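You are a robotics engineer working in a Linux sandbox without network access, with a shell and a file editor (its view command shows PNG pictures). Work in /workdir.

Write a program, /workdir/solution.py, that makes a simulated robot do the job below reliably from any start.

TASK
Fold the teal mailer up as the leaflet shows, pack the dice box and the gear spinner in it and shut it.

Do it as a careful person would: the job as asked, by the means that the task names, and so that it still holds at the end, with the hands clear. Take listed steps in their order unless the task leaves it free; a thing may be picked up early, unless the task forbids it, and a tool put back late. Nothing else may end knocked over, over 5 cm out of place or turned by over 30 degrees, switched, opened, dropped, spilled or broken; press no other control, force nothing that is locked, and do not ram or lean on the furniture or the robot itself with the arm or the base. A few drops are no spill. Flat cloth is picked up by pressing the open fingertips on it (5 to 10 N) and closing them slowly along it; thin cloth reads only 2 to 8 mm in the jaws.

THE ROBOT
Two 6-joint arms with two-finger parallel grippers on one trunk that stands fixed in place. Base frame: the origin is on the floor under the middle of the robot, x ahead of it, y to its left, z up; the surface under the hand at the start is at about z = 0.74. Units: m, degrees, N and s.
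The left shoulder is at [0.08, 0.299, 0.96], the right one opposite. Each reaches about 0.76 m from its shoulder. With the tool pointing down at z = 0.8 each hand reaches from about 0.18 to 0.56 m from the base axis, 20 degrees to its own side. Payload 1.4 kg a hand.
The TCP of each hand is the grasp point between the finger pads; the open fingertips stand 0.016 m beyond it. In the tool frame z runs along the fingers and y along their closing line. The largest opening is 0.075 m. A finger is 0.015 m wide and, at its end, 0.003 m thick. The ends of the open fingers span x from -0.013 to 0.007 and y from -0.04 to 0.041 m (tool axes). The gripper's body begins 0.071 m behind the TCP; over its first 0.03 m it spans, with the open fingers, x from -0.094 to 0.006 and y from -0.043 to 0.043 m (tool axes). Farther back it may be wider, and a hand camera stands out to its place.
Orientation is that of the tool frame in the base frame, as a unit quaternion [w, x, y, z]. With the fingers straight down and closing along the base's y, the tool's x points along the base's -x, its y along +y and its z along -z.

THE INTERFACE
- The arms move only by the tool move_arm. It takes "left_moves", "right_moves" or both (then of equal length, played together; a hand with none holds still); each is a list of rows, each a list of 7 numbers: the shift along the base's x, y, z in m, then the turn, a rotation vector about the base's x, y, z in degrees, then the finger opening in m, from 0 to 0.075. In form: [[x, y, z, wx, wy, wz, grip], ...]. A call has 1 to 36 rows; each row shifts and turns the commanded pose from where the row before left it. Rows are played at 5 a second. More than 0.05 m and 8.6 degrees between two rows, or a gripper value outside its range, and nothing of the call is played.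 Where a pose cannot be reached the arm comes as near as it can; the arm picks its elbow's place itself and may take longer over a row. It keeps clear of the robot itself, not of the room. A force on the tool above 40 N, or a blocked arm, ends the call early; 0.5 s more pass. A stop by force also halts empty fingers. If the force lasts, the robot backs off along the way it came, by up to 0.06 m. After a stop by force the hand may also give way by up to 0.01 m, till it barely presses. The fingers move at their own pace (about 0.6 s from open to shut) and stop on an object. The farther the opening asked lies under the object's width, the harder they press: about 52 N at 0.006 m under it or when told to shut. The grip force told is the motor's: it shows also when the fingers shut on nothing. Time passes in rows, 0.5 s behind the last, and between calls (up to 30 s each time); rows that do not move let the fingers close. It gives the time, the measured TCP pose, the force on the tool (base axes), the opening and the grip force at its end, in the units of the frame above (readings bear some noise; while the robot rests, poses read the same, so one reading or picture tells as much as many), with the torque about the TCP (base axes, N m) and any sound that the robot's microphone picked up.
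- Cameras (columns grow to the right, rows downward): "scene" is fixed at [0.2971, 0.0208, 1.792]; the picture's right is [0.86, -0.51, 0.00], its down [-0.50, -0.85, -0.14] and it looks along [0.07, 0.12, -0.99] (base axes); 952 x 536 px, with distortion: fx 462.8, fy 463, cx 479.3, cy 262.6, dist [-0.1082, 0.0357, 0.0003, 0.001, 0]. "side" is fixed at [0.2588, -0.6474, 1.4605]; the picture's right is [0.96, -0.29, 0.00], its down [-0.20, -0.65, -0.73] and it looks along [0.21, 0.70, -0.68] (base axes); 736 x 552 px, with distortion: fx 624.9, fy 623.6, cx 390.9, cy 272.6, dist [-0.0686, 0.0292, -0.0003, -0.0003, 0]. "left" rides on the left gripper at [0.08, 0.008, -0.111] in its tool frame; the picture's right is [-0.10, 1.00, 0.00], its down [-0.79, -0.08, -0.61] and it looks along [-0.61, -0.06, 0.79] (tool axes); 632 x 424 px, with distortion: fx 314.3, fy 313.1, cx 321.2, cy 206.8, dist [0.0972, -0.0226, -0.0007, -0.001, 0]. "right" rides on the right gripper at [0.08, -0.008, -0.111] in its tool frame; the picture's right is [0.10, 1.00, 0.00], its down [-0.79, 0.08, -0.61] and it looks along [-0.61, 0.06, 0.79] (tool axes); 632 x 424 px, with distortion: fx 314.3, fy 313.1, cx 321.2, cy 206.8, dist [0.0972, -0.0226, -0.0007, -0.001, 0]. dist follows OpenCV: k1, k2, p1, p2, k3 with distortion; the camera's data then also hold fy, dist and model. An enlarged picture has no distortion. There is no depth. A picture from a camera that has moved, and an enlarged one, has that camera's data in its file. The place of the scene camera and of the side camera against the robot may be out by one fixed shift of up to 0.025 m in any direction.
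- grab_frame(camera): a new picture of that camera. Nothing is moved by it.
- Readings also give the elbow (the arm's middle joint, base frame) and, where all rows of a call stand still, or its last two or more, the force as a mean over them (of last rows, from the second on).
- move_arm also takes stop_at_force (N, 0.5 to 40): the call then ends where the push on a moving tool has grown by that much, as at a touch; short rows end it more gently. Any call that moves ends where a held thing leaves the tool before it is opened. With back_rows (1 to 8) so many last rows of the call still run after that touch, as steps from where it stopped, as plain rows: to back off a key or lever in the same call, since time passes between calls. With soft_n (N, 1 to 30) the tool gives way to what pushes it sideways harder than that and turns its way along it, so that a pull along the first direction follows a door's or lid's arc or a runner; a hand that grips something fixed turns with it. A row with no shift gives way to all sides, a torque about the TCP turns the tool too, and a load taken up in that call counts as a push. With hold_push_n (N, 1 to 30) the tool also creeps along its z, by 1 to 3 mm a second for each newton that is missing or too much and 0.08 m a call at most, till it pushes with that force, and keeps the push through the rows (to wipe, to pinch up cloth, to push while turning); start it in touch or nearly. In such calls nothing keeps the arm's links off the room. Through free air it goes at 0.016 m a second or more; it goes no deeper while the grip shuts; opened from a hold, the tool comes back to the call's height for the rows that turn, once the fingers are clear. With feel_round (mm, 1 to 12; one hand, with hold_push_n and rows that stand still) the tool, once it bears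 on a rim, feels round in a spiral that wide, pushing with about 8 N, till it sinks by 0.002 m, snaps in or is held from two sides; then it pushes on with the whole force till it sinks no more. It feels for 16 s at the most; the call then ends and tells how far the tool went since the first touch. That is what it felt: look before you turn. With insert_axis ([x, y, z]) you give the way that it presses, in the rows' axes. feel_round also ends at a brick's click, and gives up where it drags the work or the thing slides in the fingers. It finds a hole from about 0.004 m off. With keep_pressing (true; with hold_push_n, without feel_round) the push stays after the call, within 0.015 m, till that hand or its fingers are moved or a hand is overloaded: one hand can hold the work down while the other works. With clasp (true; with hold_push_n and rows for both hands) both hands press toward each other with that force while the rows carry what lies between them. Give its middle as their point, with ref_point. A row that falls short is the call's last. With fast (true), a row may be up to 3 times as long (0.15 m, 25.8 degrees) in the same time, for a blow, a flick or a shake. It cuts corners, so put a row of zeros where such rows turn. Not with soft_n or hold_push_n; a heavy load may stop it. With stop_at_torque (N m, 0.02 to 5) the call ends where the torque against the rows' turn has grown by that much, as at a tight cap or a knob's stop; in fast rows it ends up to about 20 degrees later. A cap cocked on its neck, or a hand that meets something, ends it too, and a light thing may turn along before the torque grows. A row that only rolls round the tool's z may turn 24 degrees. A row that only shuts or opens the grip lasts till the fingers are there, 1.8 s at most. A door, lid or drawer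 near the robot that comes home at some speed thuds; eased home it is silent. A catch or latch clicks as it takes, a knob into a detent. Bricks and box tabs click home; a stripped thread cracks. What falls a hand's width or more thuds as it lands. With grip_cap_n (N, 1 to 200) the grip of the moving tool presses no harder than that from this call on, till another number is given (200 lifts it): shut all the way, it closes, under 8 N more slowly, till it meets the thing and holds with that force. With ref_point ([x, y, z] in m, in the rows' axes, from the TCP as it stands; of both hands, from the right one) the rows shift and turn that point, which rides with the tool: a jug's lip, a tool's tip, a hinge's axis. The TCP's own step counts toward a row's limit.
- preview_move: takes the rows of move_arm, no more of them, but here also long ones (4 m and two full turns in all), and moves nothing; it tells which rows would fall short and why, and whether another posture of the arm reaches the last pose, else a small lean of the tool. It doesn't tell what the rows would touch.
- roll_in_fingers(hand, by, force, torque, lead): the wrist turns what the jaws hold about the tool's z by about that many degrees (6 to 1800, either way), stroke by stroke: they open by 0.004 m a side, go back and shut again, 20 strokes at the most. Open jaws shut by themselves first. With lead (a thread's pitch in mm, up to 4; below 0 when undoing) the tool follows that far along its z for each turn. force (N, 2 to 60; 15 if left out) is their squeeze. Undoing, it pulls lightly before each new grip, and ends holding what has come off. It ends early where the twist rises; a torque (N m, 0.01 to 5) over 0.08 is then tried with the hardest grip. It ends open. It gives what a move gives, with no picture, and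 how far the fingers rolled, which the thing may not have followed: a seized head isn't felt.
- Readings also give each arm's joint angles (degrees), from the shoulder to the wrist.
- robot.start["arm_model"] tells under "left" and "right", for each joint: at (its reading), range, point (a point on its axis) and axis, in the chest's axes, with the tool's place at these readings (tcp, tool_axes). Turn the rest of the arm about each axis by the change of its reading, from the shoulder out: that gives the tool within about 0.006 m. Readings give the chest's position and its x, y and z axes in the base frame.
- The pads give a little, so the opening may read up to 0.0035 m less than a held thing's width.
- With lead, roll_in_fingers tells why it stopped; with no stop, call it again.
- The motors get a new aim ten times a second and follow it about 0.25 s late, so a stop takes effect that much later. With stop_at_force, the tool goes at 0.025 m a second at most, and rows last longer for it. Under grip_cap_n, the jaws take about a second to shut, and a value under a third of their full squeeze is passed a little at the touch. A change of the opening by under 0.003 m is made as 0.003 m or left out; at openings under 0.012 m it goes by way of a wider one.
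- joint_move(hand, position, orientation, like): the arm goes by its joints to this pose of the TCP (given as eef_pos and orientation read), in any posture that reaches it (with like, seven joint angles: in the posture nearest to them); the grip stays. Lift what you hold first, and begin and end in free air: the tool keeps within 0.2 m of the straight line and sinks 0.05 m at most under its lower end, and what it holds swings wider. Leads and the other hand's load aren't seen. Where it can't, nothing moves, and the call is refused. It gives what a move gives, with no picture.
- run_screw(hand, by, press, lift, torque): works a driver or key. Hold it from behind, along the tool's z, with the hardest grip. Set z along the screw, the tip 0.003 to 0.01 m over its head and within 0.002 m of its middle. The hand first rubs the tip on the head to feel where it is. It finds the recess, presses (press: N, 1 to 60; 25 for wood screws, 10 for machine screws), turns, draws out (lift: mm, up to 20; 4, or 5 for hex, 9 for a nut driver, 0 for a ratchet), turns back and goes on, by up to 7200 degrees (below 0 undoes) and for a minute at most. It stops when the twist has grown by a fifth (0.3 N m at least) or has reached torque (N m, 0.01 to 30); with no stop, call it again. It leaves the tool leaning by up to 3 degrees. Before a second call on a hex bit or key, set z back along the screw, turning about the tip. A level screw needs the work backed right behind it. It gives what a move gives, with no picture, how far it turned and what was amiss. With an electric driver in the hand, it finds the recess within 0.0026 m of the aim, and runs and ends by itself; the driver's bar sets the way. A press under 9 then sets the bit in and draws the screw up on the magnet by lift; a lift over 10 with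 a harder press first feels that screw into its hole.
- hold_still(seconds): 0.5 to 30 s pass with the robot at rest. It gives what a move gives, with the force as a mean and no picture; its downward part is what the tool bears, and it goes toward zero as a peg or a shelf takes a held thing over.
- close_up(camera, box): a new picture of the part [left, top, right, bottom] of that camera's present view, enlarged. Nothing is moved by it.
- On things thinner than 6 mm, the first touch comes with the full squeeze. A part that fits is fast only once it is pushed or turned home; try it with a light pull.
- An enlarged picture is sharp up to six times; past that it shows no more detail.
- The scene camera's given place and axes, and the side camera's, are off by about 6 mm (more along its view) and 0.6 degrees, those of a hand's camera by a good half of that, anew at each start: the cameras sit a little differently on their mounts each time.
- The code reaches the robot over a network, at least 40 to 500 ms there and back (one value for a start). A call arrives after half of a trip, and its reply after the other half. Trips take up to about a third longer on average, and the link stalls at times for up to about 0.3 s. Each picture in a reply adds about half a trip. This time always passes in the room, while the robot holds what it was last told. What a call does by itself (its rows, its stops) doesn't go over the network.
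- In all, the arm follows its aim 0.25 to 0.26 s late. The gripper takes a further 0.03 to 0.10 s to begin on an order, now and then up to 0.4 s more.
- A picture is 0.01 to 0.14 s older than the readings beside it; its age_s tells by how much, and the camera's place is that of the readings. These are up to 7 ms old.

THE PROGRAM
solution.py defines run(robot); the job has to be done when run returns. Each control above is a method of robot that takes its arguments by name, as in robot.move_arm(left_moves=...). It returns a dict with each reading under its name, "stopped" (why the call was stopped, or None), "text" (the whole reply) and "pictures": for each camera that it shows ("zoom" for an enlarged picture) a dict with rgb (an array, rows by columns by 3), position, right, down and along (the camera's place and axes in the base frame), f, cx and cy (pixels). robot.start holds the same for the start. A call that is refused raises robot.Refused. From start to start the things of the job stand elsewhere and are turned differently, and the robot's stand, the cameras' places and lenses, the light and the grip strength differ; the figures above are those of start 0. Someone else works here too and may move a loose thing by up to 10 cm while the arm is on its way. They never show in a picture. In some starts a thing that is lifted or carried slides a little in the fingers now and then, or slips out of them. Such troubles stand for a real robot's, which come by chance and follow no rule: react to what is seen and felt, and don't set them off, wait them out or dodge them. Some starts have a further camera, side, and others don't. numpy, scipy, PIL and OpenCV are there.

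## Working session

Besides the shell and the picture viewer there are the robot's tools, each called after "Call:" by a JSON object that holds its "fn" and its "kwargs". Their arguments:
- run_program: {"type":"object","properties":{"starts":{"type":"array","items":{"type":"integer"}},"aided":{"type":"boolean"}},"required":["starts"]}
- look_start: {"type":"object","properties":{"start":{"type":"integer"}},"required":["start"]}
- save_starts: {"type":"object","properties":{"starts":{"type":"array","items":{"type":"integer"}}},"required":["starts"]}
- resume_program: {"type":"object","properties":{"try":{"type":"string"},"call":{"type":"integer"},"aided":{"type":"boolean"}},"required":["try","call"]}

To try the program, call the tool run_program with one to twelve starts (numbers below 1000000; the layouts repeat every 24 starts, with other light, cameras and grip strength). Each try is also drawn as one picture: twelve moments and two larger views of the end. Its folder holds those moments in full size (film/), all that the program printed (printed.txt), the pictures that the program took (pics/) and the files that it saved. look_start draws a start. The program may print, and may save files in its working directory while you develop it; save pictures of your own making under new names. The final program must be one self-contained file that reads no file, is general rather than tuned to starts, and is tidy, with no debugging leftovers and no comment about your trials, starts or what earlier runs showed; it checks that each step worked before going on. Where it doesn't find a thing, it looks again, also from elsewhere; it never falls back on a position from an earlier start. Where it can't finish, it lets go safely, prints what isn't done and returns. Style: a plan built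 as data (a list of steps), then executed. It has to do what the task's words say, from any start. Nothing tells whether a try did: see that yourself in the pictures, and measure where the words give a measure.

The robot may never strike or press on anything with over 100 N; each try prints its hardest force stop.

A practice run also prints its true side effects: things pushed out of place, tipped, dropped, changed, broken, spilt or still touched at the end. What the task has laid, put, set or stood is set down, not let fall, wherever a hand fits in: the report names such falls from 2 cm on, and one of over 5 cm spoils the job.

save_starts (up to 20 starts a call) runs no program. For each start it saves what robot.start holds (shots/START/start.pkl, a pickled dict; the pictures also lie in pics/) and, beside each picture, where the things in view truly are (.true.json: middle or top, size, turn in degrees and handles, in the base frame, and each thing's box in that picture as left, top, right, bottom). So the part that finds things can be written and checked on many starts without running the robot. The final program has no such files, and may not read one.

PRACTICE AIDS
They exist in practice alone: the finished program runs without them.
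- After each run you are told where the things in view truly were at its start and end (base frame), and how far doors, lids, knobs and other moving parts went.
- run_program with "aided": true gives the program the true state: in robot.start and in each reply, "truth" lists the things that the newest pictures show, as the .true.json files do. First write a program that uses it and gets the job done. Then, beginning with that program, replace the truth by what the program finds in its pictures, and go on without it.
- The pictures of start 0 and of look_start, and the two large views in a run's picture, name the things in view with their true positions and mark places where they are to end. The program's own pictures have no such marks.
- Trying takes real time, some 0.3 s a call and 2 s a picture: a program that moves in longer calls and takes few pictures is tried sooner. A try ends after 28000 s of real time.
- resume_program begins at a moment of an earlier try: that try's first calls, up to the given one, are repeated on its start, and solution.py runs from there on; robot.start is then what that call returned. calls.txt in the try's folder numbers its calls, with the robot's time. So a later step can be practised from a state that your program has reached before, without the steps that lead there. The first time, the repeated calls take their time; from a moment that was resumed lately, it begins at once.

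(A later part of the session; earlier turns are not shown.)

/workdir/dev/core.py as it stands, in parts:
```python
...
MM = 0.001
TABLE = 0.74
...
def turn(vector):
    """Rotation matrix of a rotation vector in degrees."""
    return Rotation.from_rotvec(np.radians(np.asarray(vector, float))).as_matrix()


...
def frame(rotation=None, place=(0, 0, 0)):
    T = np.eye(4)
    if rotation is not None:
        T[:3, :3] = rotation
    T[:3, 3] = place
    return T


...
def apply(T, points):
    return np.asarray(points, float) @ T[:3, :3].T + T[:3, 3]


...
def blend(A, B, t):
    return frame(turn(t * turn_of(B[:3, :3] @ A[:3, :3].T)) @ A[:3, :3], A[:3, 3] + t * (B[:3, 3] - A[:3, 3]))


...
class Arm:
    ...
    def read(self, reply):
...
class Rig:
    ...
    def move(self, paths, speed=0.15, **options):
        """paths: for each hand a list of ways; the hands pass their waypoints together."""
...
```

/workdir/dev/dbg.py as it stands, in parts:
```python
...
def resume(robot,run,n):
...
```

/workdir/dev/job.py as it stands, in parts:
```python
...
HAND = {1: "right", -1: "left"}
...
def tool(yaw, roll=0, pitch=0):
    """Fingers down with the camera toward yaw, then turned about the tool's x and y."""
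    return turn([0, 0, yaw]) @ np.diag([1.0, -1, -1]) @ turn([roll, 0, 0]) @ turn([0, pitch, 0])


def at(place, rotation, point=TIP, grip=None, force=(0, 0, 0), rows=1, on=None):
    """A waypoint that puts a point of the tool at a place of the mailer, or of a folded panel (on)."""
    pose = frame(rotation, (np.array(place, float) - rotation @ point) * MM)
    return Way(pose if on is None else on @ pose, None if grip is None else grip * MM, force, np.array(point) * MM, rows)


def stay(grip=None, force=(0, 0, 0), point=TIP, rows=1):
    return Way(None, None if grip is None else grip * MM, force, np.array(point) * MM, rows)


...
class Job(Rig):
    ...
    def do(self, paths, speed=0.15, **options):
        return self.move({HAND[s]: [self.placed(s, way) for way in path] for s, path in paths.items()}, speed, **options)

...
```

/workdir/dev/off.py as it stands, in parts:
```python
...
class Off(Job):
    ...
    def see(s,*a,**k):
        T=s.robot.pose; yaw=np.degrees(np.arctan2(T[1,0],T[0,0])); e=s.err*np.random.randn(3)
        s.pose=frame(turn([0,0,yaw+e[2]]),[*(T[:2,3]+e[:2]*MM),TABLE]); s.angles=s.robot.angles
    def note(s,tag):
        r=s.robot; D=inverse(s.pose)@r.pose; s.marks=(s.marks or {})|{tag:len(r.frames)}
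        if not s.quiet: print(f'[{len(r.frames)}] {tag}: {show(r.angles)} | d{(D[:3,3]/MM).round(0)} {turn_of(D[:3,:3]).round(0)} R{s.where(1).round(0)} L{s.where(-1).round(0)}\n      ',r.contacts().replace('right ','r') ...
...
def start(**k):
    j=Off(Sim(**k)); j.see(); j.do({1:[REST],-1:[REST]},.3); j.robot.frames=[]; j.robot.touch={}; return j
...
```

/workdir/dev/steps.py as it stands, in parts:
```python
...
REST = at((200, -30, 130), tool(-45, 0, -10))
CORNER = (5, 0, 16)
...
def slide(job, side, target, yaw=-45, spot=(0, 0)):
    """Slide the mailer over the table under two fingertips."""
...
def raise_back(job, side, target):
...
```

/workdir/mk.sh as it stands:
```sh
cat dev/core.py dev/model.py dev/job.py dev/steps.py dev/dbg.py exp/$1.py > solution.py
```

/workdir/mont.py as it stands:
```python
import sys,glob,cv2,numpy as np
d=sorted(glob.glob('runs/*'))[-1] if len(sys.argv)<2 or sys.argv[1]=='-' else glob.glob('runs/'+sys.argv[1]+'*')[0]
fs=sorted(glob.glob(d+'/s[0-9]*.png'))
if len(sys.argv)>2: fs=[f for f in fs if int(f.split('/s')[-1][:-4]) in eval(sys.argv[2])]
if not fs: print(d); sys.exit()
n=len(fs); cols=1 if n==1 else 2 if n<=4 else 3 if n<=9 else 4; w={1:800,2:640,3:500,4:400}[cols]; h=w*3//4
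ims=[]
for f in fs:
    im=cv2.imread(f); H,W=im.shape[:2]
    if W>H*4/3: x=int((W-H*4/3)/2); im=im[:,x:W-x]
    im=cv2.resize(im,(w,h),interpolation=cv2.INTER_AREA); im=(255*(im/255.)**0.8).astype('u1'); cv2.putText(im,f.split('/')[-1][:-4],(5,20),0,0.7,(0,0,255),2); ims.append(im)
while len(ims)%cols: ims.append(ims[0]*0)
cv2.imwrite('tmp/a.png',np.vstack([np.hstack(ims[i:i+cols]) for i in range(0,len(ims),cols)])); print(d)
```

```bash
cd /workdir && cat dev/model.py dev/job.py dev/steps.py dev/dbg.py exp/f1.py
```

```text
# ---------------------------------------------------------------- the mailer's panels

def panel_table():
    """Each panel's parent, a point of its crease, the way it extends from there and its outline, in mm on the flat blank."""
    def both(half):
        return half + [(-x, y) for x, y in half[::-1]]

    table = {
        "base": (None, (0, 0), (0, 1), both([(83.2, -51.5), (83.2, 51.5)])),
        "front": ("base", (0, -51.5), (0, -1), both([(0.1, -101.2), (5.4, -102.6), (9.8, -107.1), (11.3, -112.2), (80.4, -112.2), (80.4, -51.5)])),
        "back": ("base", (0, 51.5), (0, 1), both([(80.4, 51.5), (80.4, 112.5)])),
        "lid": ("back", (0, 112.5), (0, 1), both([(72.6, 112.5), (72.6, 212.1)])),
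        "tuck": ("lid", (0, 212.1), (0, 1), both([(67.3, 212.1), (67.3, 244), (65.6, 252.4), (60.8, 259.8), (53.4, 264.6), (45.1, 266.2)]))}
    ear = [(79.85, 54.8), (122.9, 54.8), (126.9, 58.8), (126.9, 94.5), (102.3, 108.7), (79.85, 110.1)]
    wing = [(72.1, 115.3), (82, 117), (88.9, 120), (97.6, 125.5), (106.2, 133.5), (115.7, 145.2), (123.5, 157.3), (123.5, 186.7), (72.1, 205.1)]
    sided = {
        "front ear": ("front", 79.85, [(x, -y) for x, y in ear[::-1]]),
        "back ear": ("back", 79.85, ear),
        "wing": ("lid", 72.1, wing),
        "outer": ("base", 83.2, [(83.2, -51.4), (89.7, -52.9), (144.4, -52.9), (144.4, 52.9), (89.7, 52.9), (83.2, 51.4)]),
        "top": ("outer", 144.4, [(144.4, -48.6), (151.1, -48.3), (151.1, 48.3), (144.4, 48.6)]),
        "inner": ("top", 151.1, [(151.1, -48.3), (209.6, -45.6), (209.6, 45.6), (151.1, 48.3)])}
    for side, s in (("left", -1), ("right", 1)):
        for name, (parent, x, outline) in sided.items():
            parent = f"{side} {parent}" if parent in sided else parent
            table[f"{side} {name}"] = (parent, (s * x, 0), (s, 0), [(s * u, v) for u, v in outline[::s]])
    return table


PANELS = panel_table()
CREASES = [name for name in PANELS if name != "base"]


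def crease_line(name):
    """A point on a panel's crease and the axis that it folds about, on the flat blank."""
    _, (x, y), (u, v), _ = PANELS[name]
    return np.array([x * MM, y * MM, CARD / 2]), np.array([v, -u, 0.0])


def panel_poses(pose, angles):
    """For each panel, the move that takes it from the flat blank to where it is."""
    poses = {"base": pose}
    for name in CREASES:
        point, axis = crease_line(name)
        R = turn(axis * angles.get(name, 0))
        poses[name] = poses[PANELS[name][0]] @ frame(R, point - R @ point)
    return poses


# ---------------------------------------------------------------- moves in the mailer's frame
# x runs to the mailer's right, y toward its lid; places are in mm. Moves are written for the
# right hand (side 1) and mirrored for the left hand (side -1).

HAND = {1: "right", -1: "left"}
TIP = (-1, 0, 16)


def tool(yaw, roll=0, pitch=0):
    """Fingers down with the camera toward yaw, then turned about the tool's x and y."""
    return turn([0, 0, yaw]) @ np.diag([1.0, -1, -1]) @ turn([roll, 0, 0]) @ turn([0, pitch, 0])


def at(place, rotation, point=TIP, grip=None, force=(0, 0, 0), rows=1, on=None):
    """A waypoint that puts a point of the tool at a place of the mailer, or of a folded panel (on)."""
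    pose = frame(rotation, (np.array(place, float) - rotation @ point) * MM)
    return Way(pose if on is None else on @ pose, None if grip is None else grip * MM, force, np.array(point) * MM, rows)


def stay(grip=None, force=(0, 0, 0), point=TIP, rows=1):
    return Way(None, None if grip is None else grip * MM, force, np.array(point) * MM, rows)


def folded(name, **angles):
    """A panel's pose in the mailer's frame; the keywords name creases on the right side."""
    return panel_poses(np.eye(4), {k if k in PANELS else "right " + k.replace("_", " "): v for k, v in angles.items()})[name]


def cos_sin(angle):
    return np.cos(np.radians(angle)), np.sin(np.radians(angle))


class Job(Rig):
    """The hands at work on the mailer, whose pose and crease angles are as last seen."""

    def placed(self, side, way):
        across, swap = np.diag([side, 1, 1, 1.0]), np.diag([1, side, 1, 1.0])
        pose = None if way.pose is None else self.pose @ across @ way.pose @ swap
        return Way(pose, way.grip, self.pose[:3, :3] @ (way.force * [side, 1, 1]), way.point * [1, side, 1], way.rows)

    def do(self, paths, speed=0.15, **options):
        return self.move({HAND[s]: [self.placed(s, way) for way in path] for s, path in paths.items()}, speed, **options)

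    def where(self, side, point=TIP):
        """Where a point of the tool is now, mirrored like the moves."""
        T = inverse(self.pose) @ self.arms[HAND[side]].pose
        return apply(T, np.multiply(point, [1, side, 1]) * MM) * [side, 1, 1] / MM

    def angle(self, name, side=1):
        return self.angles[name if name in PANELS else f"{HAND[side]} {name}"]


# ---------------------------------------------------------------- folding

REST = at((200, -30, 130), tool(-45, 0, -10))


CORNER = (5, 0, 16)


def press_base(job, side, x, y, width, yaw=0):
    """Hold the mailer down with two fingertips, the hand leaning away toward yaw."""
    lean = tool(yaw, 0, -42)
    job.do({side: [at((x, y, 90), lean, CORNER, width), at((x, y, 12), lean, CORNER)]})
    job.do({side: [at((x, y, 3), lean, CORNER), stay(force=(0, 0, -22), point=CORNER, rows=2)]}, 0.05)


def let_go_base(job, side, yaw=0, away=0):
    lean, place = tool(yaw, 0, -42), job.where(side, CORNER) * [1, 1, 0]
    job.do({side: [stay(point=CORNER), at(place + [0, 0, 12], lean, CORNER), at(place + [*away * np.array(cos_sin(yaw)), 85], lean, CORNER), REST]})


def pinch_up(job, side, edge, outward, upright):
    """Pinch a flat flap between its edge and the card behind its crease, and tip it up a little."""
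    edge, outward = np.array([*edge, 0.0]), np.array([*outward, 0.0])
    axis = np.cross(outward, [0, 0, 1])
    sign = np.sign(upright[:, 1] @ outward)
    level, outer, middle = turn(-3.5 * axis) @ upright, (-1, 37.5 * sign, 16), (-1, -8 * sign, 16)
    start = edge + 4 * outward
    job.do({side: [at(start + [0, 0, 60], level, outer, 75), at(start + [0, 0, 8], level, outer)]})
    job.do({side: [at(start, level, outer), stay(force=(0, 0, -22), point=middle, rows=2)]}, 0.05)
    job.do({side: [stay(55, (0, 0, -22), middle, 5)]}, grip_cap_n=10)
    inner = (-1, -sign * (job.arms[HAND[side]].width / MM / 2 + 1.5), 16)
    place = job.where(side, inner) * [1, 1, 0] + [0, 0, 2] - 3 * outward
    raised = turn(13 * axis) @ upright
    job.do({side: [at(place, raised, inner, force=(0, 0, -22), rows=2)]}, 0.2)
    job.do({side: [stay(point=inner), at(place + [0, 0, 25], raised, inner, rows=2), stay(75), at(start + [0, 0, 50], upright, outer)]}, grip_cap_n=200)


def slide(job, side, target, yaw=-45, spot=(0, 0)):
    """Slide the mailer over the table under two fingertips."""
    down, spot = tool(yaw), np.array([*spot, 0.0])
    job.do({side: [at(spot + [0, 0, 80], down, grip=75), at(spot + [0, 0, 10], down)]})
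    job.do({side: [at(spot + [0, 0, 3], down), stay(force=(0, 0, -10), rows=2)]}, 0.05)
    job.pose = target
    job.do({side: [at(spot + [0, 0, 3], down, force=(0, 0, -10))]}, 0.08)
    job.do({side: [stay(), at(spot + [0, 0, 80], down), REST]})


WING_GRIP = (90, 168, 1.3), turn([0, 0, 20]) @ turn([0, 90, 0]) @ tool(-90)


def raise_back(job, side, target):
    pinch_up(job, side, (123.5, 172), (1, 0), tool(-90, 0, -6))
    job.note("pinched")
    press_base(job, -side, 0, -30, 75, -90)
    spatula, lower = turn([0, 0, 20]) @ turn([0, 65, 0]) @ tool(-90), (-1, -15, 16)
    job.do({side: [at((150, 188, 30), spatula, lower, 30), at((135, 184, 3.5), spatula, lower)]})
    job.do({side: [at((90, 168, 3.5), spatula, lower)]}, 0.04)
    job.note("under")
    job.do({side: [at(*WING_GRIP, grip=0, rows=5, on=folded("right wing", back=3, lid=2, wing=22))]})
    job.note("shut")

    def swing(angle, along=0, down=0):
        c, s = cos_sin(angle)
        way = at(*WING_GRIP, on=folded("right wing", back=angle, lid=np.interp(angle, [0, 90, 115, 145], [2, 0, -10, -35]), wing=np.interp(angle, [20, 60], [22, 0])))
        way.force = along * np.array([0, -s, c]) - [0, 0, down]
        way.point = inverse(way.pose)[:3] @ folded("back", back=angle) @ [0.057, 0.1125, 0, 1]
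        return way

    job.do({side: [swing(a, a / 30) for a in range(10, 111, 10)] + [swing(117, 3, 4)]}, 0.08)
    job.note("117")
    let_go_base(job, -side, -90, 50)
    job.note("free")
    job.do({side: [swing(a, 0, 8) for a in (130, 145)]}, 0.08)
    job.call("hold_still", seconds=5)
    job.note("over")
    job.do({side: [swing(a, 0, (a - 80) / 15) for a in range(130, 79, -10)]}, 0.1)
    job.note("back")
    job.pose = target
    job.do({side: [swing(80)]}, 0.08)
    job.note("carried")
    job.do({side: [stay(40, rows=3), at((165, 195, 1.3), WING_GRIP[1], on=folded("lid", back=80)), at((220, 20, 130), tool(-20, 0, -50)), REST]})
    job.note("done")

import pickle, os, time, glob
from PIL import Image
np.set_printoptions(precision=4, suppress=True, linewidth=200)
LOG=open('log.txt','w') if __name__!='offline' else None
def log(*a):
    LOG.write(' '.join(str(x) for x in a)+'\n'); LOG.flush()
def short(n): return ''.join(w[0] for w in n.split()) if ' ' in n else n
def show(a): return ' '.join(f'{short(k)}={v:.0f}' for k,v in a.items() if abs(v)>1.5)
def true_angles(truth):
    return {t['name'][12:].replace(' wall top',' top').replace(' wall','').replace('lid wing','wing').replace('tuck flap','tuck'):t['now'] for t in truth if 'now' in t}
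def fine_truth(truth):
    m=[t for t in truth if t['name']=='teal mailer']
    if not m: return None
    m=m[0]; R=turn([0,0,m['yaw']])[:2,:2]
    ref={'right outer wall':(83.2,0),'left outer wall':(-83.2,0),'front wall':(0,-51.5),'back wall':(0,51.5)}
    A=[(0,0)]; B=[m['centre'][:2]]
    for t in truth:
        if t['name'][12:] in ref: A.append(np.array(ref[t['name'][12:]])*MM); B.append(t['pivot'][:2])
    A=np.array(A,float); B=np.array(B,float); a=(A-A.mean(0))@R.T; c=B-B.mean(0)
    d=(a[:,0]*c[:,1]-a[:,1]*c[:,0]).sum()/((a*a).sum()+0.01); R=turn([0,0,m['yaw']+np.degrees(d)])
    return frame(R,[*(B.mean(0)-R[:2,:2]@A.mean(0)),0.74])
STD=('time','left_','right_','chest','left joints allow','right joints allow','taken')
class Spy:
    def __init__(s,robot,n=0): s._r=robot; s.start=robot.start; s.Refused=robot.Refused; s.n=n; s.truth=robot.start.get('truth',[]); s.t=0
    def __getattr__(s,name):
        def f(**kw):
            r=getattr(s._r,name)(**kw); s.n+=1; s.truth=r.get('truth',s.truth); s.t=r.get('time',s.t)
            ex=[l for l in r['text'].split('\n') if not l.startswith(STD) and name not in('close_up','preview_move')]
            if ex or r['stopped']: log('   !!',s.n,name,r['stopped'] or '',' / '.join(ex)[:300])
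            return r
        return f
def pack(o):
    if type(o).__module__==Rig.__module__: return {'__cls':type(o).__name__,'d':pack(o.__dict__)}
    if isinstance(o,dict): return {k:pack(v) for k,v in o.items()}
    if isinstance(o,(list,tuple)): return type(o)(pack(v) for v in o)
    return o
def unpack(o):
    if isinstance(o,dict) and '__cls' in o:
        c=globals()[o['__cls']]; x=c.__new__(c); x.__dict__.update(unpack(o['d'])); return x
    if isinstance(o,dict): return {k:unpack(v) for k,v in o.items()}
    if isinstance(o,(list,tuple)): return type(o)(unpack(v) for v in o)
    return o
class Dev(Job):
    nsnap=0; snaps=()
    def call(s,name,**kw):
        r=Rig.call(s,name,**kw); s.known={**getattr(s,'known',{}),**true_angles(s.robot.truth)}; os.makedirs('ck',exist_ok=True)
        pickle.dump((s.robot.n,s.robot.truth,pack({k:v for k,v in s.__dict__.items() if k not in('robot','fixed','reply','snaps')})),open(f'ck/{s.robot.n}.pkl','wb'))
        return r
    def see(s,*a,**k):
        s.call('grab_frame',camera='scene'); s.pose=s.D@fine_truth(s.robot.truth); s.angles={c:s.known.get(c,0) for c in CREASES}
    def note(s,tag):
        T=fine_truth(s.robot.truth); D=np.eye(4) if T is None else inverse(s.pose)@s.D@T; m=[t for t in s.robot.truth if t['name']=='teal mailer']
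        F=lambda h:(s.arms[h].force@s.pose[:3,:3]).round(0)
        log(f"[{s.robot.n}] {s.robot.t:.0f}s {tag}: {show(true_angles(s.robot.truth))} | d{(D[:2,3]/MM).round(0)} {turn_of(D[:3,:3])[2]:.0f} z{[(round(t['centre'][2]*1000-741),t['tilt']) for t in m]} R{s.where(1).round(0)} {F('right')} w{s.arms['right'].width/MM:.0f} L{s.where(-1).round(0)} {F('left')} w{s.arms['left'].width/MM:.0f}")
        for t,*a in s.snaps:
            if t==tag: s.snap(*a)
    def snap(s,cam,p=(0,0,50),half=170):
        s.nsnap+=1
        if cam in SIDES: r=s.call('grab_frame',camera=cam); rgb=r['pictures'][cam]['rgb']
        else:
            v=s.fixed[cam]; P=apply(s.pose,np.array(p)*MM); u=v.project(P); hp=half*MM*v.f[0]/np.linalg.norm(P-v.pose[:3,3]); H,W=v.rgb.shape[:2]
            r=s.call('close_up',camera=cam,box=[int(max(0,u[0]-hp)),int(max(0,u[1]-hp*.75)),int(min(W,u[0]+hp)),int(min(H,u[1]+hp*.75))]); rgb=r['pictures']['zoom']['rgb']
        Image.fromarray(rgb).save(f's{s.nsnap:02d}.png'); log('     snap',s.nsnap,cam,show(true_angles(s.robot.truth)))
def resume(robot,run,n):
    d=glob.glob(f'/workdir/runs/{run}*')[0]; s=Dev.__new__(Dev)
    if run=='010':
        s.__dict__.update(unpack(pickle.load(open(d+'/ck_cal.pkl','rb'))[1])); truth=[]; s.pose=s.M; s.D=s.M@inverse(frame(turn([0,0,-84.8]),[0.38,0.0372,0.74]))
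        for a in s.arms.values(): a.load=np.zeros(6)
    else:
        m=max(k for k in (int(os.path.basename(f)[:-4]) for f in glob.glob(d+'/ck/*.pkl')) if k<=n)
        _,truth,st=pickle.load(open(f'{d}/ck/{m}.pkl','rb')); s.__dict__.update(unpack(st))
    s.robot=Spy(robot,n); s.robot.truth=truth; s.nsnap=0
    s0=pickle.load(open(f'/workdir/shots/{int(d.split("start")[-1])}/start.pkl','rb')); s.fixed={c:View(s0['pictures'][c]) for c in('scene','side') if c in s0['pictures']}
    return s
def place(x,y,yaw): return frame(turn([0,0,yaw]),[x,y,TABLE])
def spring(b,h):
    "force the tool exerts (mailer axes), from the joint lag"
    a=b.arms[h]; qc,_=a.solve(a.aim,a.q); tau=(qc-a.q-a.push)*a.STIFFNESS; T,J=a.jacobian(a.q); Jp=J[:3]+np.cross(J[3:].T,0.016*T[:3,2]).T
    w=1/np.array([.3,.8,.6,.05,.06,.05]); return (np.linalg.lstsq(Jp.T*w[:,None],tau*w,rcond=None)[0]@b.pose[:3,:3]).round(1)
def run(robot):
    j=resume(robot,'010',39); j.see(); j.do({1:[REST],-1:[REST]},.2)
    slide(j,1,place(.36,.02,-112)); j.note('slid'); j.see(); j.note('seen')
    j.snaps=[('pinched','right'),('under','right'),('shut','right'),('117','side'),('over','side'),('done','side')]
    raise_back(j,1,place(.43,0,-90)); j.see(); j.note('end')
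```

```bash
cd /workdir && cat dev/off.py && cat dev/sim.py && sed -n '/def dev_start/,/^def /p' dev/dbg_old.py | head -70
```

```text
# offline harness: exec this, then use start()/ck()
__name__='offline'
import sys,time
for f in('core','model','sim','job','steps'): exec(compile(open(f'/workdir/dev/{f}.py').read(),f,'exec'))
np.set_printoptions(precision=3,suppress=True,linewidth=200)
Arm.ERROR_MEAN=Arm.ERROR_MEAN*0
def short(n): return ''.join(w[0] for w in n.split()) if ' ' in n else n
def show(a): return ' '.join(f'{short(k)}={v:.0f}' for k,v in a.items() if abs(v)>1.5)
class Off(Job):
    err=np.zeros(3); quiet=False; marks=None
    def see(s,*a,**k):
        T=s.robot.pose; yaw=np.degrees(np.arctan2(T[1,0],T[0,0])); e=s.err*np.random.randn(3)
        s.pose=frame(turn([0,0,yaw+e[2]]),[*(T[:2,3]+e[:2]*MM),TABLE]); s.angles=s.robot.angles
    def note(s,tag):
        r=s.robot; D=inverse(s.pose)@r.pose; s.marks=(s.marks or {})|{tag:len(r.frames)}
        if not s.quiet: print(f'[{len(r.frames)}] {tag}: {show(r.angles)} | d{(D[:3,3]/MM).round(0)} {turn_of(D[:3,:3]).round(0)} R{s.where(1).round(0)} L{s.where(-1).round(0)}\n      ',r.contacts().replace('right ','r').replace('left ','l'))
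    def rows(s,arm,poses,grips,loads):
        r=Job.rows(s,arm,poses,grips,loads); m=np.degrees(np.minimum(arm.goal-arm.limits[:,0],arm.limits[:,1]-arm.goal))
        if m.min()<6 and not s.quiet: print('   near limit',arm.side,np.degrees(arm.goal).round(0))
        return r
def start(**k):
    j=Off(Sim(**k)); j.see(); j.do({1:[REST],-1:[REST]},.3); j.robot.frames=[]; j.robot.touch={}; return j
def film(j,a=0,b=None,**k):
    g=lambda x:(j.marks or {}).get(x,0) if isinstance(x,str) else x
    j.robot.strip('/workdir/tmp/a.png',max(0,g(a)-1),g(b),**k)
# offline stand-in for the robot (own model from measurements); exec after core.py, model.py
import mujoco, pickle
from scipy.spatial import ConvexHull
def _box(x0,x1,y0,y1,z0,z1): return [(x,y,z) for x in(x0,x1) for y in(y0,y1) for z in(z0,z1)]
def _cyl(c,ax,r,h0,h1,n=10):
    ax=np.array(ax,float); u=np.cross(ax,[.3,.5,.8]); u/=np.linalg.norm(u); v=np.cross(ax,u)
    return [np.array(c)+ax*h+r*(u*np.cos(t)+v*np.sin(t)) for t in np.arange(n)*2*np.pi/n for h in(h0,h1)]
def _pl(L): return [(x,y,z) for x,u,z in L for y in(0,u)]
FINGER=[_pl([(5,3,16),(-6.5,3,16),(5,3.9,13),(5,7.3,-5),(-26,6,-5)]),_pl([(5,7.3,-5),(-26,6,-5),(5,9.1,-13),(5,19.8,-38),(5,23,-55),(-60,13,-38),(-60,15,-55)]),
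        _box(-92,5,0,15,-58,-45),_box(-40,5,0,23,-71,-55)]
BODY={'plate':_box(-94,6,-43,43,-92,-71),'motor':_cyl((-43,0,0),(0,0,1),29,-170,-92),'lump':_box(-98,-70,-15,15,-122,-92),'cam':_box(72,102,-20,20,-135,-105),'stick':_box(-15,75,-4,4,-130,-122)}
LEN={'front':160,'back':160,'lid':144,'tuck':134,'ear':55,'wing':90,'outer':103,'top':97,'inner':96}
class Sim:
    class Refused(Exception): pass
    def __init__(s,pose=(0.38,-0.06,-90),angles={},neutral=None,stiff=1.,mu=1.1,mucard=0.3,items=None,rng=(-100,185),latched=()):
        st=pickle.load(open('/workdir/shots/22/start.pkl','rb')); s.start=dict(st); s.meshes={}; s.stiff=stiff
        V=lambda a:' '.join(f'{x:.6f}' for x in np.ravel(a)); A=[]; B=[]; act=[]; eq=[]; ex=[]
        def geom(name,pts,extra): s.meshes[name]=np.array(pts); A.append(f'<mesh name="{name}" vertex="{V(pts)}"/>'); return f'<geom name="{name}" type="mesh" mesh="{name}" {extra}/>'
        s.kin={h:Arm(st,h) for h in SIDES}
        for h,a in s.kin.items():
            c=h[0].upper(); bit=2 if h=='left' else 4; hand=f'contype="{bit}" conaffinity="{7-bit}" friction="{mu} 0.002 0.0001" priority="1" mass="0" condim="4"'; x=''; p=a.points
            T=lambda pts:apply(a.home,np.array(pts,float)*MM)
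            for j in range(6):
                com=[p[1],(p[1]+p[2])/2,(p[2]+p[3])/2,p[4],p[5],T([-43,0,-80])][j]; m=[.3,1.47,.98,.47,.4,.6][j]; I=[1e-3,.012,.007,8e-4,4e-4,1e-3][j]
                x+=f'<body name="{c}{j}" gravcomp="1"><inertial pos="{V(com)}" mass="{m}" diaginertia="{I} {I} {I}"/><joint name="{c}{j}" pos="{V(p[j])}" axis="{V(a.axes[j])}" ref="{a.q0[j]}" armature="{.032 if j<3 else .004}" damping="{5 if j<3 else 1}" frictionloss="{a.lead[1,j]*a.STIFFNESS[j]}" solreffriction="0.004 1" solimpfriction="0.995 0.999 0.001"/>'
                act.append(f'<position joint="{c}{j}" kp="{a.STIFFNESS[j]}"/>')
                if j in(1,2): d=p[j+1]-p[j]; L=np.linalg.norm(d); x+=geom(f'{c}.link{j}',_cyl(p[j],d/L,.033,-.02,L+.02,8),hand)
                if j==3: x+=geom(f'{c}.wrist4',_cyl(p[4],a.axes[4],.032,-.06,.0,8)+_cyl(p[3],a.axes[3],.03,-.03,.03,8),hand)
                if j==4: x+=geom(f'{c}.wrist5',T(_cyl((-43,0,0),(0,0,1),31,-215,-170)),hand)
            for k,v in BODY.items(): x+=geom(f'{c}.{k}',T(v),hand)
            for sg,f in((1,'p'),(-1,'m')):
                x+=f'<body name="{c}{f}" gravcomp="1"><inertial pos="{V(T([-10,0,-30]))}" mass="0.08" diaginertia="1e-4 1e-4 1e-4"/><joint name="{c}{f}" type="slide" axis="{V(sg*a.home[:3,1])}" armature="1" damping="60"/>'
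                x+=''.join(geom(f'{c}.{f}{i}',T(np.array(v)*[1,sg,1]),hand) for i,v in enumerate(FINGER))+'</body>'
            eq.append(f'<joint joint1="{c}p" joint2="{c}m" solref="0.004 1" solimp="0.99 0.999 0.001"/>'); act.append(f'<position joint="{c}p" kp="34000" forcerange="-104 104"/>'); ex.append(f'<exclude body1="{c}p" body2="{c}m"/>')
            B.append(x+'</body>'*6)
        def panel(n):
            par,_,_,out=PANELS[n]; o=np.array(out,float)*MM; area=abs(np.sum(o[:,0]*np.roll(o[:,1],1)-o[:,1]*np.roll(o[:,0],1)))/2; x=f'<body name="{n}">'
            if par is None: x+='<freejoint name="base"/>'
            else:
                pt,ax=crease_line(n); L=LEN[n.split()[-1]]/160*stiff
                x+=f'<joint name="{n}" pos="{V(pt)}" axis="{V(ax)}" stiffness="{.18*L}" frictionloss="{.029*L}" damping="{.004*L+.001}" armature="2e-5" range="{np.radians(rng[0])} {np.radians(rng[1])}" solreffriction="0.003 1" solimpfriction="0.999 0.9999 0.001"/>'
            x+=geom(n,[(*q,z) for q in o for z in(0,CARD)],f'mass="{area*.45}" friction="{mucard} 0.001 0.0001" contype="1" conaffinity="7"')
            return x+''.join(panel(k) for k in PANELS if PANELS[k][0]==n)+'</body>'
        B.append(panel('base'))
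        for h in SIDES: ex+=[f'<exclude body1="{h} inner" body2="{k}"/>' for k in('base',h+' outer')]+[f'<exclude body1="{h} outer" body2="{k}"/>' for k in()]
        for n,(p,yaw) in (items or {}).items():
            pts=_box(-.042,.042,-.023,.023,-.009,.009) if n=='dice' else _cyl((0,0,0),(0,0,1),.026,-.008,.008,16)
            B.append(f'<body name="{n}" pos="{V(p)}" euler="0 0 {np.radians(yaw)}"><freejoint/>'+geom(n,pts,'mass="0.04" friction="0.4 0.001 0.0001" contype="1" conaffinity="7"')+'</body>')
        xml=f'''<mujoco><compiler angle="radian"/><option timestep="0.001" integrator="implicitfast" cone="elliptic" impratio="5"><flag multiccd="enable"/></option>
        <default><geom solref="0.004 1" solimp="0.99 0.999 0.001"/></default><asset>{''.join(A)}</asset><worldbody><geom name="table" type="plane" size="1 1 1" pos="0 0 {TABLE}" friction="0.3 0.001 0.0001" contype="1" conaffinity="7"/>{''.join(B)}</worldbody>
        <contact>{''.join(ex)}</contact><equality>{''.join(eq)}</equality><actuator>{''.join(act)}</actuator></mujoco>'''
        s.m=m=mujoco.MjModel.from_xml_string(xml); s.d=d=mujoco.MjData(m); s.adr=np.array([m.joint(n).qposadr[0] for n in CREASES]); s.jid=np.array([m.joint(n).id for n in CREASES])
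        s.qa={h:np.array([m.joint(f'{h[0].upper()}{j}').qposadr[0] for j in range(6)]) for h in SIDES}; s.fa={h:[m.joint(h[0].upper()+f).qposadr[0] for f in 'pm'] for h in SIDES}
        s.ba=m.joint('base').qposadr[0]; d.qpos[s.ba:s.ba+7]=[pose[0],pose[1],TABLE,np.cos(np.radians(pose[2]/2)),0,0,np.sin(np.radians(pose[2]/2))]
        for n,i in zip(CREASES,s.adr): d.qpos[i]=np.radians(angles.get(n,0)); m.qpos_spring[i]=np.radians((neutral or {}).get(n,max(0,angles.get(n,0)-8) if angles.get(n,0)>=0 else angles[n]+8))
        s.aim={}; s.qc={}; s.want={}; s.gc={}; s.locked=set(); s.frames=[]; s.touch={}; s.peak={}
        for h in latched: s.lock(h)
        for i,(h,sg) in enumerate((('left',1),('right',-1))):
            a=s.kin[h]; s.aim[h]=frame(np.diag([-1.,1,-1]),[.3,sg*.33,.95]); s.qc[h]=a.solve(s.aim[h],a.q0,200)[0]; d.qpos[s.qa[h]]=d.ctrl[7*i:7*i+6]=s.qc[h]; d.qpos[s.fa[h]]=d.ctrl[7*i+6]=.0375; s.want[h]=s.gc[h]=.075
        mujoco.mj_forward(m,d); s.start.update(s.reply()); s.n=0; s.film=True
        for h in SIDES:
            pic=dict(st['pictures'][h]); C=s.kin[h].chain(s.qc[h])[0]@s.kin[h].mount; pic.update(right=C[:3,0],down=C[:3,1],along=C[:3,2],position=C[:3,3]); s.start['pictures']={**s.start['pictures'],h:pic}
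    def lock(s,h):
        for k in('outer','top','inner'): j=s.m.joint(f'{h} {k}'); s.m.qpos_spring[j.qposadr[0]]=np.pi/2; j.stiffness[0]=4; s.m.dof_damping[j.dofadr[0]]=.02; s.locked.add(f'{h} {k}')
    def state(s): return (s.d.qpos.copy(),s.d.ctrl.copy(),s.m.qpos_spring.copy(),dict(s.aim),dict(s.qc),dict(s.want),dict(s.gc),set(s.locked),s.d.time,s.m.actuator_forcerange.copy())
    def restore(s,t):
        s.d.qpos[:],s.d.ctrl[:],s.m.qpos_spring[:],s.aim,s.qc,s.want,s.gc,lk,s.d.time,s.m.actuator_forcerange[:]=t; s.d.qvel[:]=0
        for h in SIDES:
            if h+' top' in lk: s.lock(h)
        mujoco.mj_forward(s.m,s.d)
    @property
    def angles(s): return dict(zip(CREASES,np.degrees(s.d.qpos[s.adr])))
    @property
    def pose(s): b=s.d.body('base'); return frame(b.xmat.reshape(3,3).copy(),b.xpos.copy())
    def tick(s,q1,n=10):
        m,d=s.m,s.d; q0=dict(s.qc); s.qc=q1; free=np.array([c not in s.locked for c in CREASES])
        for k in range(1,n+1):
            for i,h in enumerate(SIDES):
                d.ctrl[7*i:7*i+6]=q0[h]+(q1[h]-q0[h])*k/n; s.gc[h]+=np.clip(s.want[h]-s.gc[h],-.0025,.0025); d.ctrl[7*i+6]=s.gc[h]/2-(.003 if s.gc[h]<1e-4 else 0)
            mujoco.mj_step(m,d,20); th=d.qpos[s.adr]; ne=m.qpos_spring[s.adr]; y=np.radians(22)
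            new=np.maximum(ne,np.where(th>y,.55*(th-y),-9)); back=(th<new-y); new=np.where(back,np.minimum(new,np.where(new>0,th+y,.55*(th+y))),new); new+=np.where(np.abs(th-new)>y,(th-new)*.02/200,0)
            m.qpos_spring[s.adr]=np.where(free,new,ne)
        a=s.angles
        for h in SIDES:
            if a[h+' top']+a[h+' inner']>174 and a[h+' outer']>75 and h+' top' not in s.locked: s.lock(h)
        f=np.zeros(6); now={}
        for i in range(d.ncon):
            c=d.contact[i]; g=[m.geom(x).name for x in c.geom]; hands=[x for x in g if x[1]=='.']
            if hands or ('table' not in g):
                mujoco.mj_contactForce(m,d,i,f); key='~'.join(sorted(g)); now[key]=now.get(key,0)+f[0]
        for k,v in now.items(): s.touch[k]=max(s.touch.get(k,0),v)
        s.now=now
        for k,v in a.items(): s.peak[k]=max(s.peak.get(k,-999),v)
        if s.film: s.frames.append(d.qpos.copy())
    def reply(s,text=''):
        r={'time':s.d.time,'stopped':None,'text':text}
        for h,a in s.kin.items():
            q=s.d.qpos[s.qa[h]]; T,J=a.jacobian(q); x,y,z,w=Rotation.from_matrix(T[:3,:3]).as_quat(); F=-np.linalg.lstsq(J.T,(s.qc[h]-q)*a.STIFFNESS,rcond=None)[0]
            r.update({h+'_eef_pos':T[:3,3],h+'_orientation':[w,x,y,z],h+'_joint angles':np.insert(np.degrees(q),2,0),h+'_force':F[:3],h+'_width':float(s.d.qpos[s.fa[h]].sum())})
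        return r
    def move_arm(s,left_moves=None,right_moves=None,grip_cap_n=None):
        rows={h:r for h,r in(('left',left_moves),('right',right_moves)) if r}; s.n+=1; text=''
        for h in rows:
            if grip_cap_n: s.m.actuator_forcerange[7*SIDES.index(h)+6]=np.array([-2,2])*min(grip_cap_n,52)
        for i in range(len(next(iter(rows.values())))):
            q=dict(s.qc); only=False
            for h,r in rows.items():
                r=np.array(r[i]); only|=abs(r[6]-s.want[h])>1e-4 and not r[:6].any(); s.aim[h]=nudged(s.aim[h],np.r_[r[:3],np.radians(r[3:6])]); q[h],e=s.kin[h].solve(s.aim[h],q[h]); s.want[h]=r[6]
                if e>.003: text='out of reach'
            s.tick(q)
        for _ in range(3): s.tick(s.qc)
        return s.reply(text)
    def hold_still(s,seconds):
        for _ in range(int(seconds*5)): s.tick(s.qc)
        return s.reply()
    def contacts(s,least=.15):
        t=' '.join(f'{k}:{v:.1f}' for k,v in sorted(s.touch.items()) if v>least); s.touch={}; return t
    def draw(s,qpos,eye,at,size=(400,300),f=520):
        "z-buffer picture; eye, at in the base frame"
        m=s.m; d=mujoco.MjData(m); d.qpos[:]=qpos; mujoco.mj_kinematics(m,d); W,H=size
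        z=np.array(at)-eye; z/=np.linalg.norm(z); x=np.cross(z,[0,0,1.]) if abs(z[2])<.99 else np.array([0,-1.,0]); x/=np.linalg.norm(x); R=np.c_[x,np.cross(z,x),z]
        img=np.full((H,W,3),(170,200,220),'u1'); zb=np.zeros((H,W),'f4'); idm=np.zeros((H,W),'i4'); U,Vv=np.meshgrid((np.arange(W)-W/2)/f,(np.arange(H)-H/2)/f)
        if not hasattr(s,'hulls'): s.hulls={n:ConvexHull(p) for n,p in s.meshes.items()}
        for k,(n,h) in enumerate(s.hulls.items()):
            b=m.geom(n).bodyid[0]; Rb=d.xmat[b].reshape(3,3); P=(h.points@Rb.T+d.xpos[b]-eye)@R
            if P[:,2].min()<.05 or 'link' in n or 'wrist4' in n: continue
            uv=P[:,:2]/P[:,2:]*f+[W/2,H/2]; N=h.equations[:,:3]@Rb.T@R; col=np.array({'L.':(200,130,110),'R.':(120,120,200)}.get(n[:2],(150,160,20) if n in PANELS else (30,130,240)),float)
            for tri,nn in zip(h.simplices,N):
                dd=nn@P[tri[0]]
                if dd>=0: continue
                x0,y0=np.maximum(np.floor(uv[tri].min(0)),0).astype(int); x1,y1=np.minimum(np.ceil(uv[tri].max(0))+1,[W,H]).astype(int)
                if x1<=x0 or y1<=y0: continue
                mk=np.zeros((y1-y0,x1-x0),'u1'); cv2.fillConvexPoly(mk,((uv[tri]-[x0,y0])*16).astype('i4'),1,shift=4); w=np.s_[y0:y1,x0:x1]
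                iz=np.clip((nn[0]*U[w]+nn[1]*Vv[w]+nn[2])/dd,1/P[tri,2].max(),1/P[tri,2].min()); ok=(mk>0)&(iz>zb[w]); zb[w][ok]=iz[ok]; idm[w][ok]=k+1; img[w][ok]=np.clip(col*(.75+.45*(nn@[-.35,-.7,-.6])),0,255)
        e=(idm!=np.roll(idm,1,0))|(idm!=np.roll(idm,1,1)); img[e]=img[e]//2
        return img
    def strip(s,name,first=0,last=None,n=8,eyes=((-.1,-.55,.35),),at=(0,0,.06),cols=4,size=(400,300),f=620):
        "n frames between two frame numbers, from these eyes (mailer frame at the first frame)"
        fr=s.frames[first:last]; q=fr[0][s.ba:s.ba+7]; M=frame(Rotation.from_quat([*q[4:],q[3]]).as_matrix(),q[:3]); ims=[]
        for e in eyes:
            for i in np.linspace(0,len(fr)-1,n).astype(int):
                im=s.draw(fr[i],apply(M,e),apply(M,at),size,f*size[0]/400); cv2.putText(im,str(first+i),(4,16),0,.55,(0,0,0),1); ims.append(im)
        while len(ims)%cols: ims.append(ims[0]*0)
        cv2.imwrite(name,np.vstack([np.hstack(ims[i:i+cols]) for i in range(0,len(ims),cols)]))
def dev_start(robot,n=9):
    b=Dev(Spy(robot)); b.fixed={c:View(robot.start['pictures'][c]) for c in('scene','side')}; b.M=truth_pose(robot.start['truth'])
    DOWN=np.diag([-1.,1,-1]); park={'left':frame(DOWN,[0.25,0.42,0.95]),'right':frame(DOWN,[0.25,-0.42,0.95])}
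    b.move({h:[Way(park[h],0.075)] for h in SIDES},0.2); rng=np.random.default_rng(1); S=[]
    for h,sg in(('left',1),('right',-1)):
        a=b.arms[h]; raw=[]
        while len(raw)<n:
            R=turn([0,0,rng.uniform(-90,90)-sg*35])@turn([rng.uniform(-35,35),rng.uniform(-40,15),0])@DOWN
            p=b.M[:3,3]+[rng.uniform(-0.13,0.12),sg*rng.uniform(-0.08,0.2),rng.uniform(0.09,0.17)]
            q2,e=a.solve(frame(R,p),a.q)
            if e>1e-4 or np.degrees(np.minimum(q2-a.limits[:,0],a.limits[:,1]-q2)).min()<12 or q2[2]>np.radians(155): continue
            cp=p+R@[0.08,0,-0.111]; al=R@[-0.5,0,0.86]; hit=cp+al*(0.74-cp[2])/al[2]
            if np.linalg.norm(hit-apply(b.M,[0,0.05,0]))>0.1: continue
            b.move({h:[Way(frame(R,p),0.075)]},0.22); v=b.look(h)
            M,k,e=fit_blank(v,b.M,(45,30,20,12,8,5,3,3)); raw.append((v,a.q,a.heading,inverse(M)@v.pose,k,e,a.goal+a.push-a.q))
        m0=a.mount; a.mount,e=fit_mount([r[0] for r in raw],a.mount); log(h,'mount',gap(a.mount,m0)*1000,e,[(r[4],round(r[5],2)) for r in raw])
        S+=[(h,q,hd,0,T@inverse(a.mount)) for v,q,hd,T,k,e,l in raw if k>80 and e<0.3]
        for j in range(6):
            A=np.array([[1,r[2][j]] for r in raw]); x=np.linalg.solve(A.T@A+np.eye(2),A.T@[r[6][j] for r in raw]+[0,a.lead[1,j]]); a.lead[:,j]=x[0]+np.array([-1,1])*max(x[1],0.001)
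        log('lead',np.degrees(a.lead).round(2).tolist())
        b.move({h:[Way(park[h])]},0.22)
    Ms=[b.M]; r=calibrate(b.arms,S,Ms); log('cal',(r.std(0)*1000).round(2),(gap(Ms[0],b.M)*1000).round(1)); b.D=Ms[0]@inverse(fine_truth(robot.start['truth'])); b.M=Ms[0]; b.S=S
    for h in SIDES: log(b.arms[h].errors.round(2).tolist(),(b.arms[h].tool*1000).round(1))
    b.save('cal'); log(os.getcwd(),os.path.exists('/workdir/dev/core.py')); return b
def ang(b,name):
```

```bash
cd /workdir && python3 - <<'E'
import re
s=open('dev/steps.py').read()
a=s.index('def slide('); b=s.index('WING_GRIP =')
s=s[:a]+'''def yaw_of(T):
    return np.degrees(np.arctan2(T[1, 0], T[0, 0]))


def drag(job, spots, target):
    """Slide the flat blank to target under the shut fingertips of one or both hands; spots are in its frame."""
    poses = [blend(job.pose, target, t) for t in np.linspace(0, 1, 7)]
    down, along, up = {}, {}, {}
    for side, spot in spots.items():
        track = np.array([apply(T, np.multiply([*spot, 0], MM)) for T in poses]) / MM
        back = (job.arms[HAND[side]].points[0] / MM - track)[:, :2]
        far = np.linalg.norm(back, axis=1).max()
        lean = tool(np.degrees(np.arctan2(back[3, 1], back[3, 0])), 0, -np.clip((far - 400) / 4.5, 15, 42))
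        ahead = np.gradient(track, axis=0)
        ahead /= np.linalg.norm(ahead, axis=1)[:, None] + 1
        down[HAND[side]] = [at(track[0] + [0, 0, z], lean, CORNER, 0) for z in (70, 12)]
        along[HAND[side]] = [at(track[0] + [0, 0, 3], lean, CORNER), stay(force=(0, 0, -8), point=CORNER, rows=2)]
        along[HAND[side]] += [at(p + [0, 0, 3], lean, CORNER, force=3 * a - [0, 0, 8]) for p, a in zip(track[1:], ahead[1:])]
        up[HAND[side]] = [stay(point=CORNER, rows=2), at(track[-1] + [0, 0, 70], lean, CORNER)]
    job.move(down)
    job.move(along, 0.08)
    job.move(up)
    job.pose = target


def swivel(job, target):
    right = turn([0, 0, -90 - yaw_of(blend(job.pose, target, 0.5))])[:2, 0]
    drag(job, {1: 95 * right, -1: -95 * right}, target)


'''+s[b:]
open('dev/steps.py','w').write(s)
E
cat > exp/f1.py <<'E'
def run(robot):
    j=resume(robot,'010',39); j.see(); j.do({1:[REST],-1:[REST]},.2)
    swivel(j,place(.36,.02,-112)); j.note('slid'); j.do({1:[REST],-1:[REST]},.2); j.see(); j.note('seen')
    j.snaps=[('pinched','right'),('under','right'),('shut','right'),('117','side'),('over','side'),('done','side')]
    raise_back(j,1,place(.43,0,-90)); j.see(); j.note('end')
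E
sh mk.sh f1
cat > tmp/s2.py <<'E'
exec(open('/workdir/dev/off.py').read())
def place(x,y,yaw): return frame(turn([0,0,yaw]),[x,y,TABLE])
j=start(pose=(.38,.037,-85)); swivel(j,place(.36,.02,-112)); j.note('slid'); j.see()
swivel(j,place(.40,.0,-42)); j.note('slid'); j.see()
E
python3 tmp/s2.py
```

```text
[30] slid:  | d[ 2.  3. -0.] [-0. -0.  3.] R[87. 18. 75.] L[91. -6. 75.]
       L.m0~louter:8.2 L.p0~louter:6.7 R.m0~router:13.7 R.p0~router:14.5
[63] slid:  | d[ 2.  0. -0.] [-0. -0. -6.] R[ 95. -16.  76.] L[84. 23. 75.]
       L.m0~louter:12.0 L.p0~louter:12.0 R.m0~router:9.0 R.p0~router:16.8
```

Call:
{"fn": "resume_program", "kwargs": {"try": "010_start22", "call": 39, "aided": true}}

```text
start 22: the program crashed; ended at 66 s after 7 calls; force stops 0; side effects: none; picture: runs/026_start22/film.png
truly, at the start (base frame, m): teal mailer middle [0.38, 0.037, 0.741], turned -85.0 degrees; dice box middle [0.351, -0.26, 0.749], turned 95.0 degrees; teal mailer inside top [0.384, 0.037, 0.743], turned -85.0 degrees; gear spinner middle [0.537, 0.261, 0.748], turned 26.0 degrees; teal mailer right inner wall middle [0.397, -0.143, 0.741], turned to -0.0 degrees (shut 90.0, open 0.0); teal mailer right wall top middle [0.394, -0.11, 0.741], turned to -0.0 degrees (shut 90.0, open 0.0); teal mailer right outer wall middle [0.391, -0.076, 0.741], turned to -0.0 degrees (shut 90.0, open 0.0); teal mailer right front ear middle [0.309, -0.072, 0.741], turned to -0.0 degrees (shut 90.0, open 0.0); teal mailer right back ear middle [0.47, -0.058, 0.741], turned to 0.0 degrees (shut 90.0, open 0.0); teal mailer front wall middle [0.299, 0.03, 0.741], turned to 0.0 degrees (shut 90.0, open 0.0); teal mailer right lid wing middle [0.551, -0.042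, 0.741], turned to 0.0 degrees (shut 90.0, open 0.0); teal mailer back wall middle [0.462, 0.045, 0.741], turned to -0.0 degrees (shut 90.0, open 0.0); teal mailer lid middle [0.542, 0.052, 0.741], turned to -0.0 degrees (shut 90.0, open 0.0); teal mailer left inner wall middle [0.364, 0.217, 0.741], turned to -0.0 degrees (shut 90.0, open 0.0); teal mailer left front ear middle [0.291, 0.132, 0.741], turned to -0.0 degrees (shut 90.0, open 0.0); teal mailer left outer wall middle [0.37, 0.151, 0.741], turned to -0.0 degrees (shut 90.0, open 0.0)
truly, at the end (base frame, m): teal mailer middle [0.374, 0.024, 0.742], turned -95.0 degrees; dice box middle [0.351, -0.26, 0.749], turned 95.0 degrees; teal mailer inside top [0.378, 0.023, 0.743], turned -95.0 degrees; gear spinner middle [0.537, 0.261, 0.748], turned 26.0 degrees; teal mailer left inner wall middle [0.39, 0.204, 0.742], turned to -0.0 degrees (shut 90.0, open 0.0); teal mailer left wall top middle [0.387, 0.171, 0.742], turned to 0.1 degrees (shut 90.0, open 0.0); teal mailer left outer wall middle [0.384, 0.137, 0.742], turned to -0.0 degrees (shut 90.0, open 0.0); teal mailer right front ear middle [0.285, -0.072, 0.742], turned to 0.0 degrees (shut 90.0, open 0.0); teal mailer right inner wall middle [0.359, -0.157, 0.742], turned to -0.0 degrees (shut 90.0, open 0.0); teal mailer left back ear middle [0.463, 0.119, 0.742], turned to 0.0 degrees (shut 90.0, open 0.0); teal mailer right wall top middle [0.361, -0.124, 0.742], turned to 0.1 degrees (shut 90.0, open 0.0); teal mailer right outer wall middle [0.364, -0.09, 0.742], turned to -0.0 degrees (shut 90.0, open 0.0); teal mailer left front ear middle [0.303, 0.133, 0.742], turned to 0.0 degrees (shut 90.0, open 0.0); teal mailer left lid wing middle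 [0.544, 0.104, 0.742], turned to 0.0 degrees (shut 90.0, open 0.0); teal mailer front wall middle [0.293, 0.031, 0.742], turned to 0.0 degrees (shut 90.0, open 0.0); teal mailer back wall middle [0.456, 0.016, 0.742], turned to -0.0 degrees (shut 90.0, open 0.0)
truly, parts that move: teal mailer right inner wall turns from 90 (shut) to 0 (open) degrees: -0 at the start, -0 to -0 on the way, -0 at the end; teal mailer right wall top turns from 90 (shut) to 0 (open) degrees: -0 at the start, -0 to 0.1 on the way, 0.1 at the end; teal mailer right outer wall turns from 90 (shut) to 0 (open) degrees: -0 at the start, -0 to -0 on the way, -0 at the end; teal mailer right front ear turns from 90 (shut) to 0 (open) degrees: -0 at the start, -0 to -0 on the way, 0 at the end; teal mailer right back ear turns from 90 (shut) to 0 (open) degrees: 0 at the start, 0 to 0 on the way, 0 at the end; teal mailer front wall turns from 90 (shut) to 0 (open) degrees: 0 at the start, 0 to 0 on the way, 0 at the end; teal mailer right lid wing turns from 90 (shut) to 0 (open) degrees: 0 at the start, 0 to 0 on the way, 0 at the end; teal mailer back wall turns from 90 (shut) to 0 (open) degrees: -0 at the start, -0 to -0 on the way, -0 at the end
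Traceback (most recent call last):
  File "solution.py", line 757, in run
    raise_back(j,1,place(.43,0,-90)); j.see(); j.note('end')
    ~~~~~~~~~~^^^^^^^^^^^^^^^^^^^^^^
  File "solution.py", line 642, in raise_back
    pinch_up(job, side, (123.5, 172), (1, 0), tool(-90, 0, -6))
    ~~~~~~~~^^^^^^^^^^^^^^^^^^^^^^^^^^^^^^^^^^^^^^^^^^^^^^^^^^^
  File "solution.py", line 598, in pinch_up
    job.do({side: [at(start + [0, 0, 60], level, outer, 75), at(start + [0, 0, 8], level, outer)]})
    ~~~~~~^^^^^^^^^^^^^^^^^^^^^^^^^^^^^^^^^^^^^^^^^^^^^^^^^^^^^^^^^^^^^^^^^^^^^^^^^^^^^^^^^^^^^^^^^
  File "solution.py", line 560, in do
    return self.move({HAND[s]: [self.placed(s, way) for way in path] for s, path in paths.items()}, speed, **options)
           ~~~~~~~~~^^^^^^^^^^^^^^^^^^^^^^^^^^^^^^^^^^^^^^^^^^^^^^^^^^^^^^^^^^^^^^^^^^^^^^^^^^^^^^^^^^^^^^^^^^^^^^^^^
  File "solution.py", line 439, in move
    return self.play({s: self.rows(arms[s], poses[s], grips[s], loads[s]) for s in paths}, **options)
                         ~~~~~~~~~^^^^^^^^^^^^^^^^^^^^^^^^^^^^^^^^^^^^^^^
  File "solution.py", line 392, in rows
    raise OutOfReach(f"the {arm.side} hand cannot reach {T[:3, 3].round(3)}")
<run_path>.OutOfReach: the right hand cannot reach [ 0.535 -0.072  0.818]
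```

```bash
cd /workdir && d=$(python3 mont.py) && cut -c1-220 $d/log.txt
```

```text
[44] 64s slid:  | d[-14.   8.] 18 z[(1, 0)] R[89. 18. 73.] [ 0.  1. -2.] w0 L[93. -9. 69.] [-0. -1. -1.] w0
[46] 66s seen:  | d[ 0. -0.] -0 z[(1, 0)] R[ 189. -100.  132.] [-1.  1. -1.] w0 L[191.  20. 130.] [ 0.  0. -1.] w0
```

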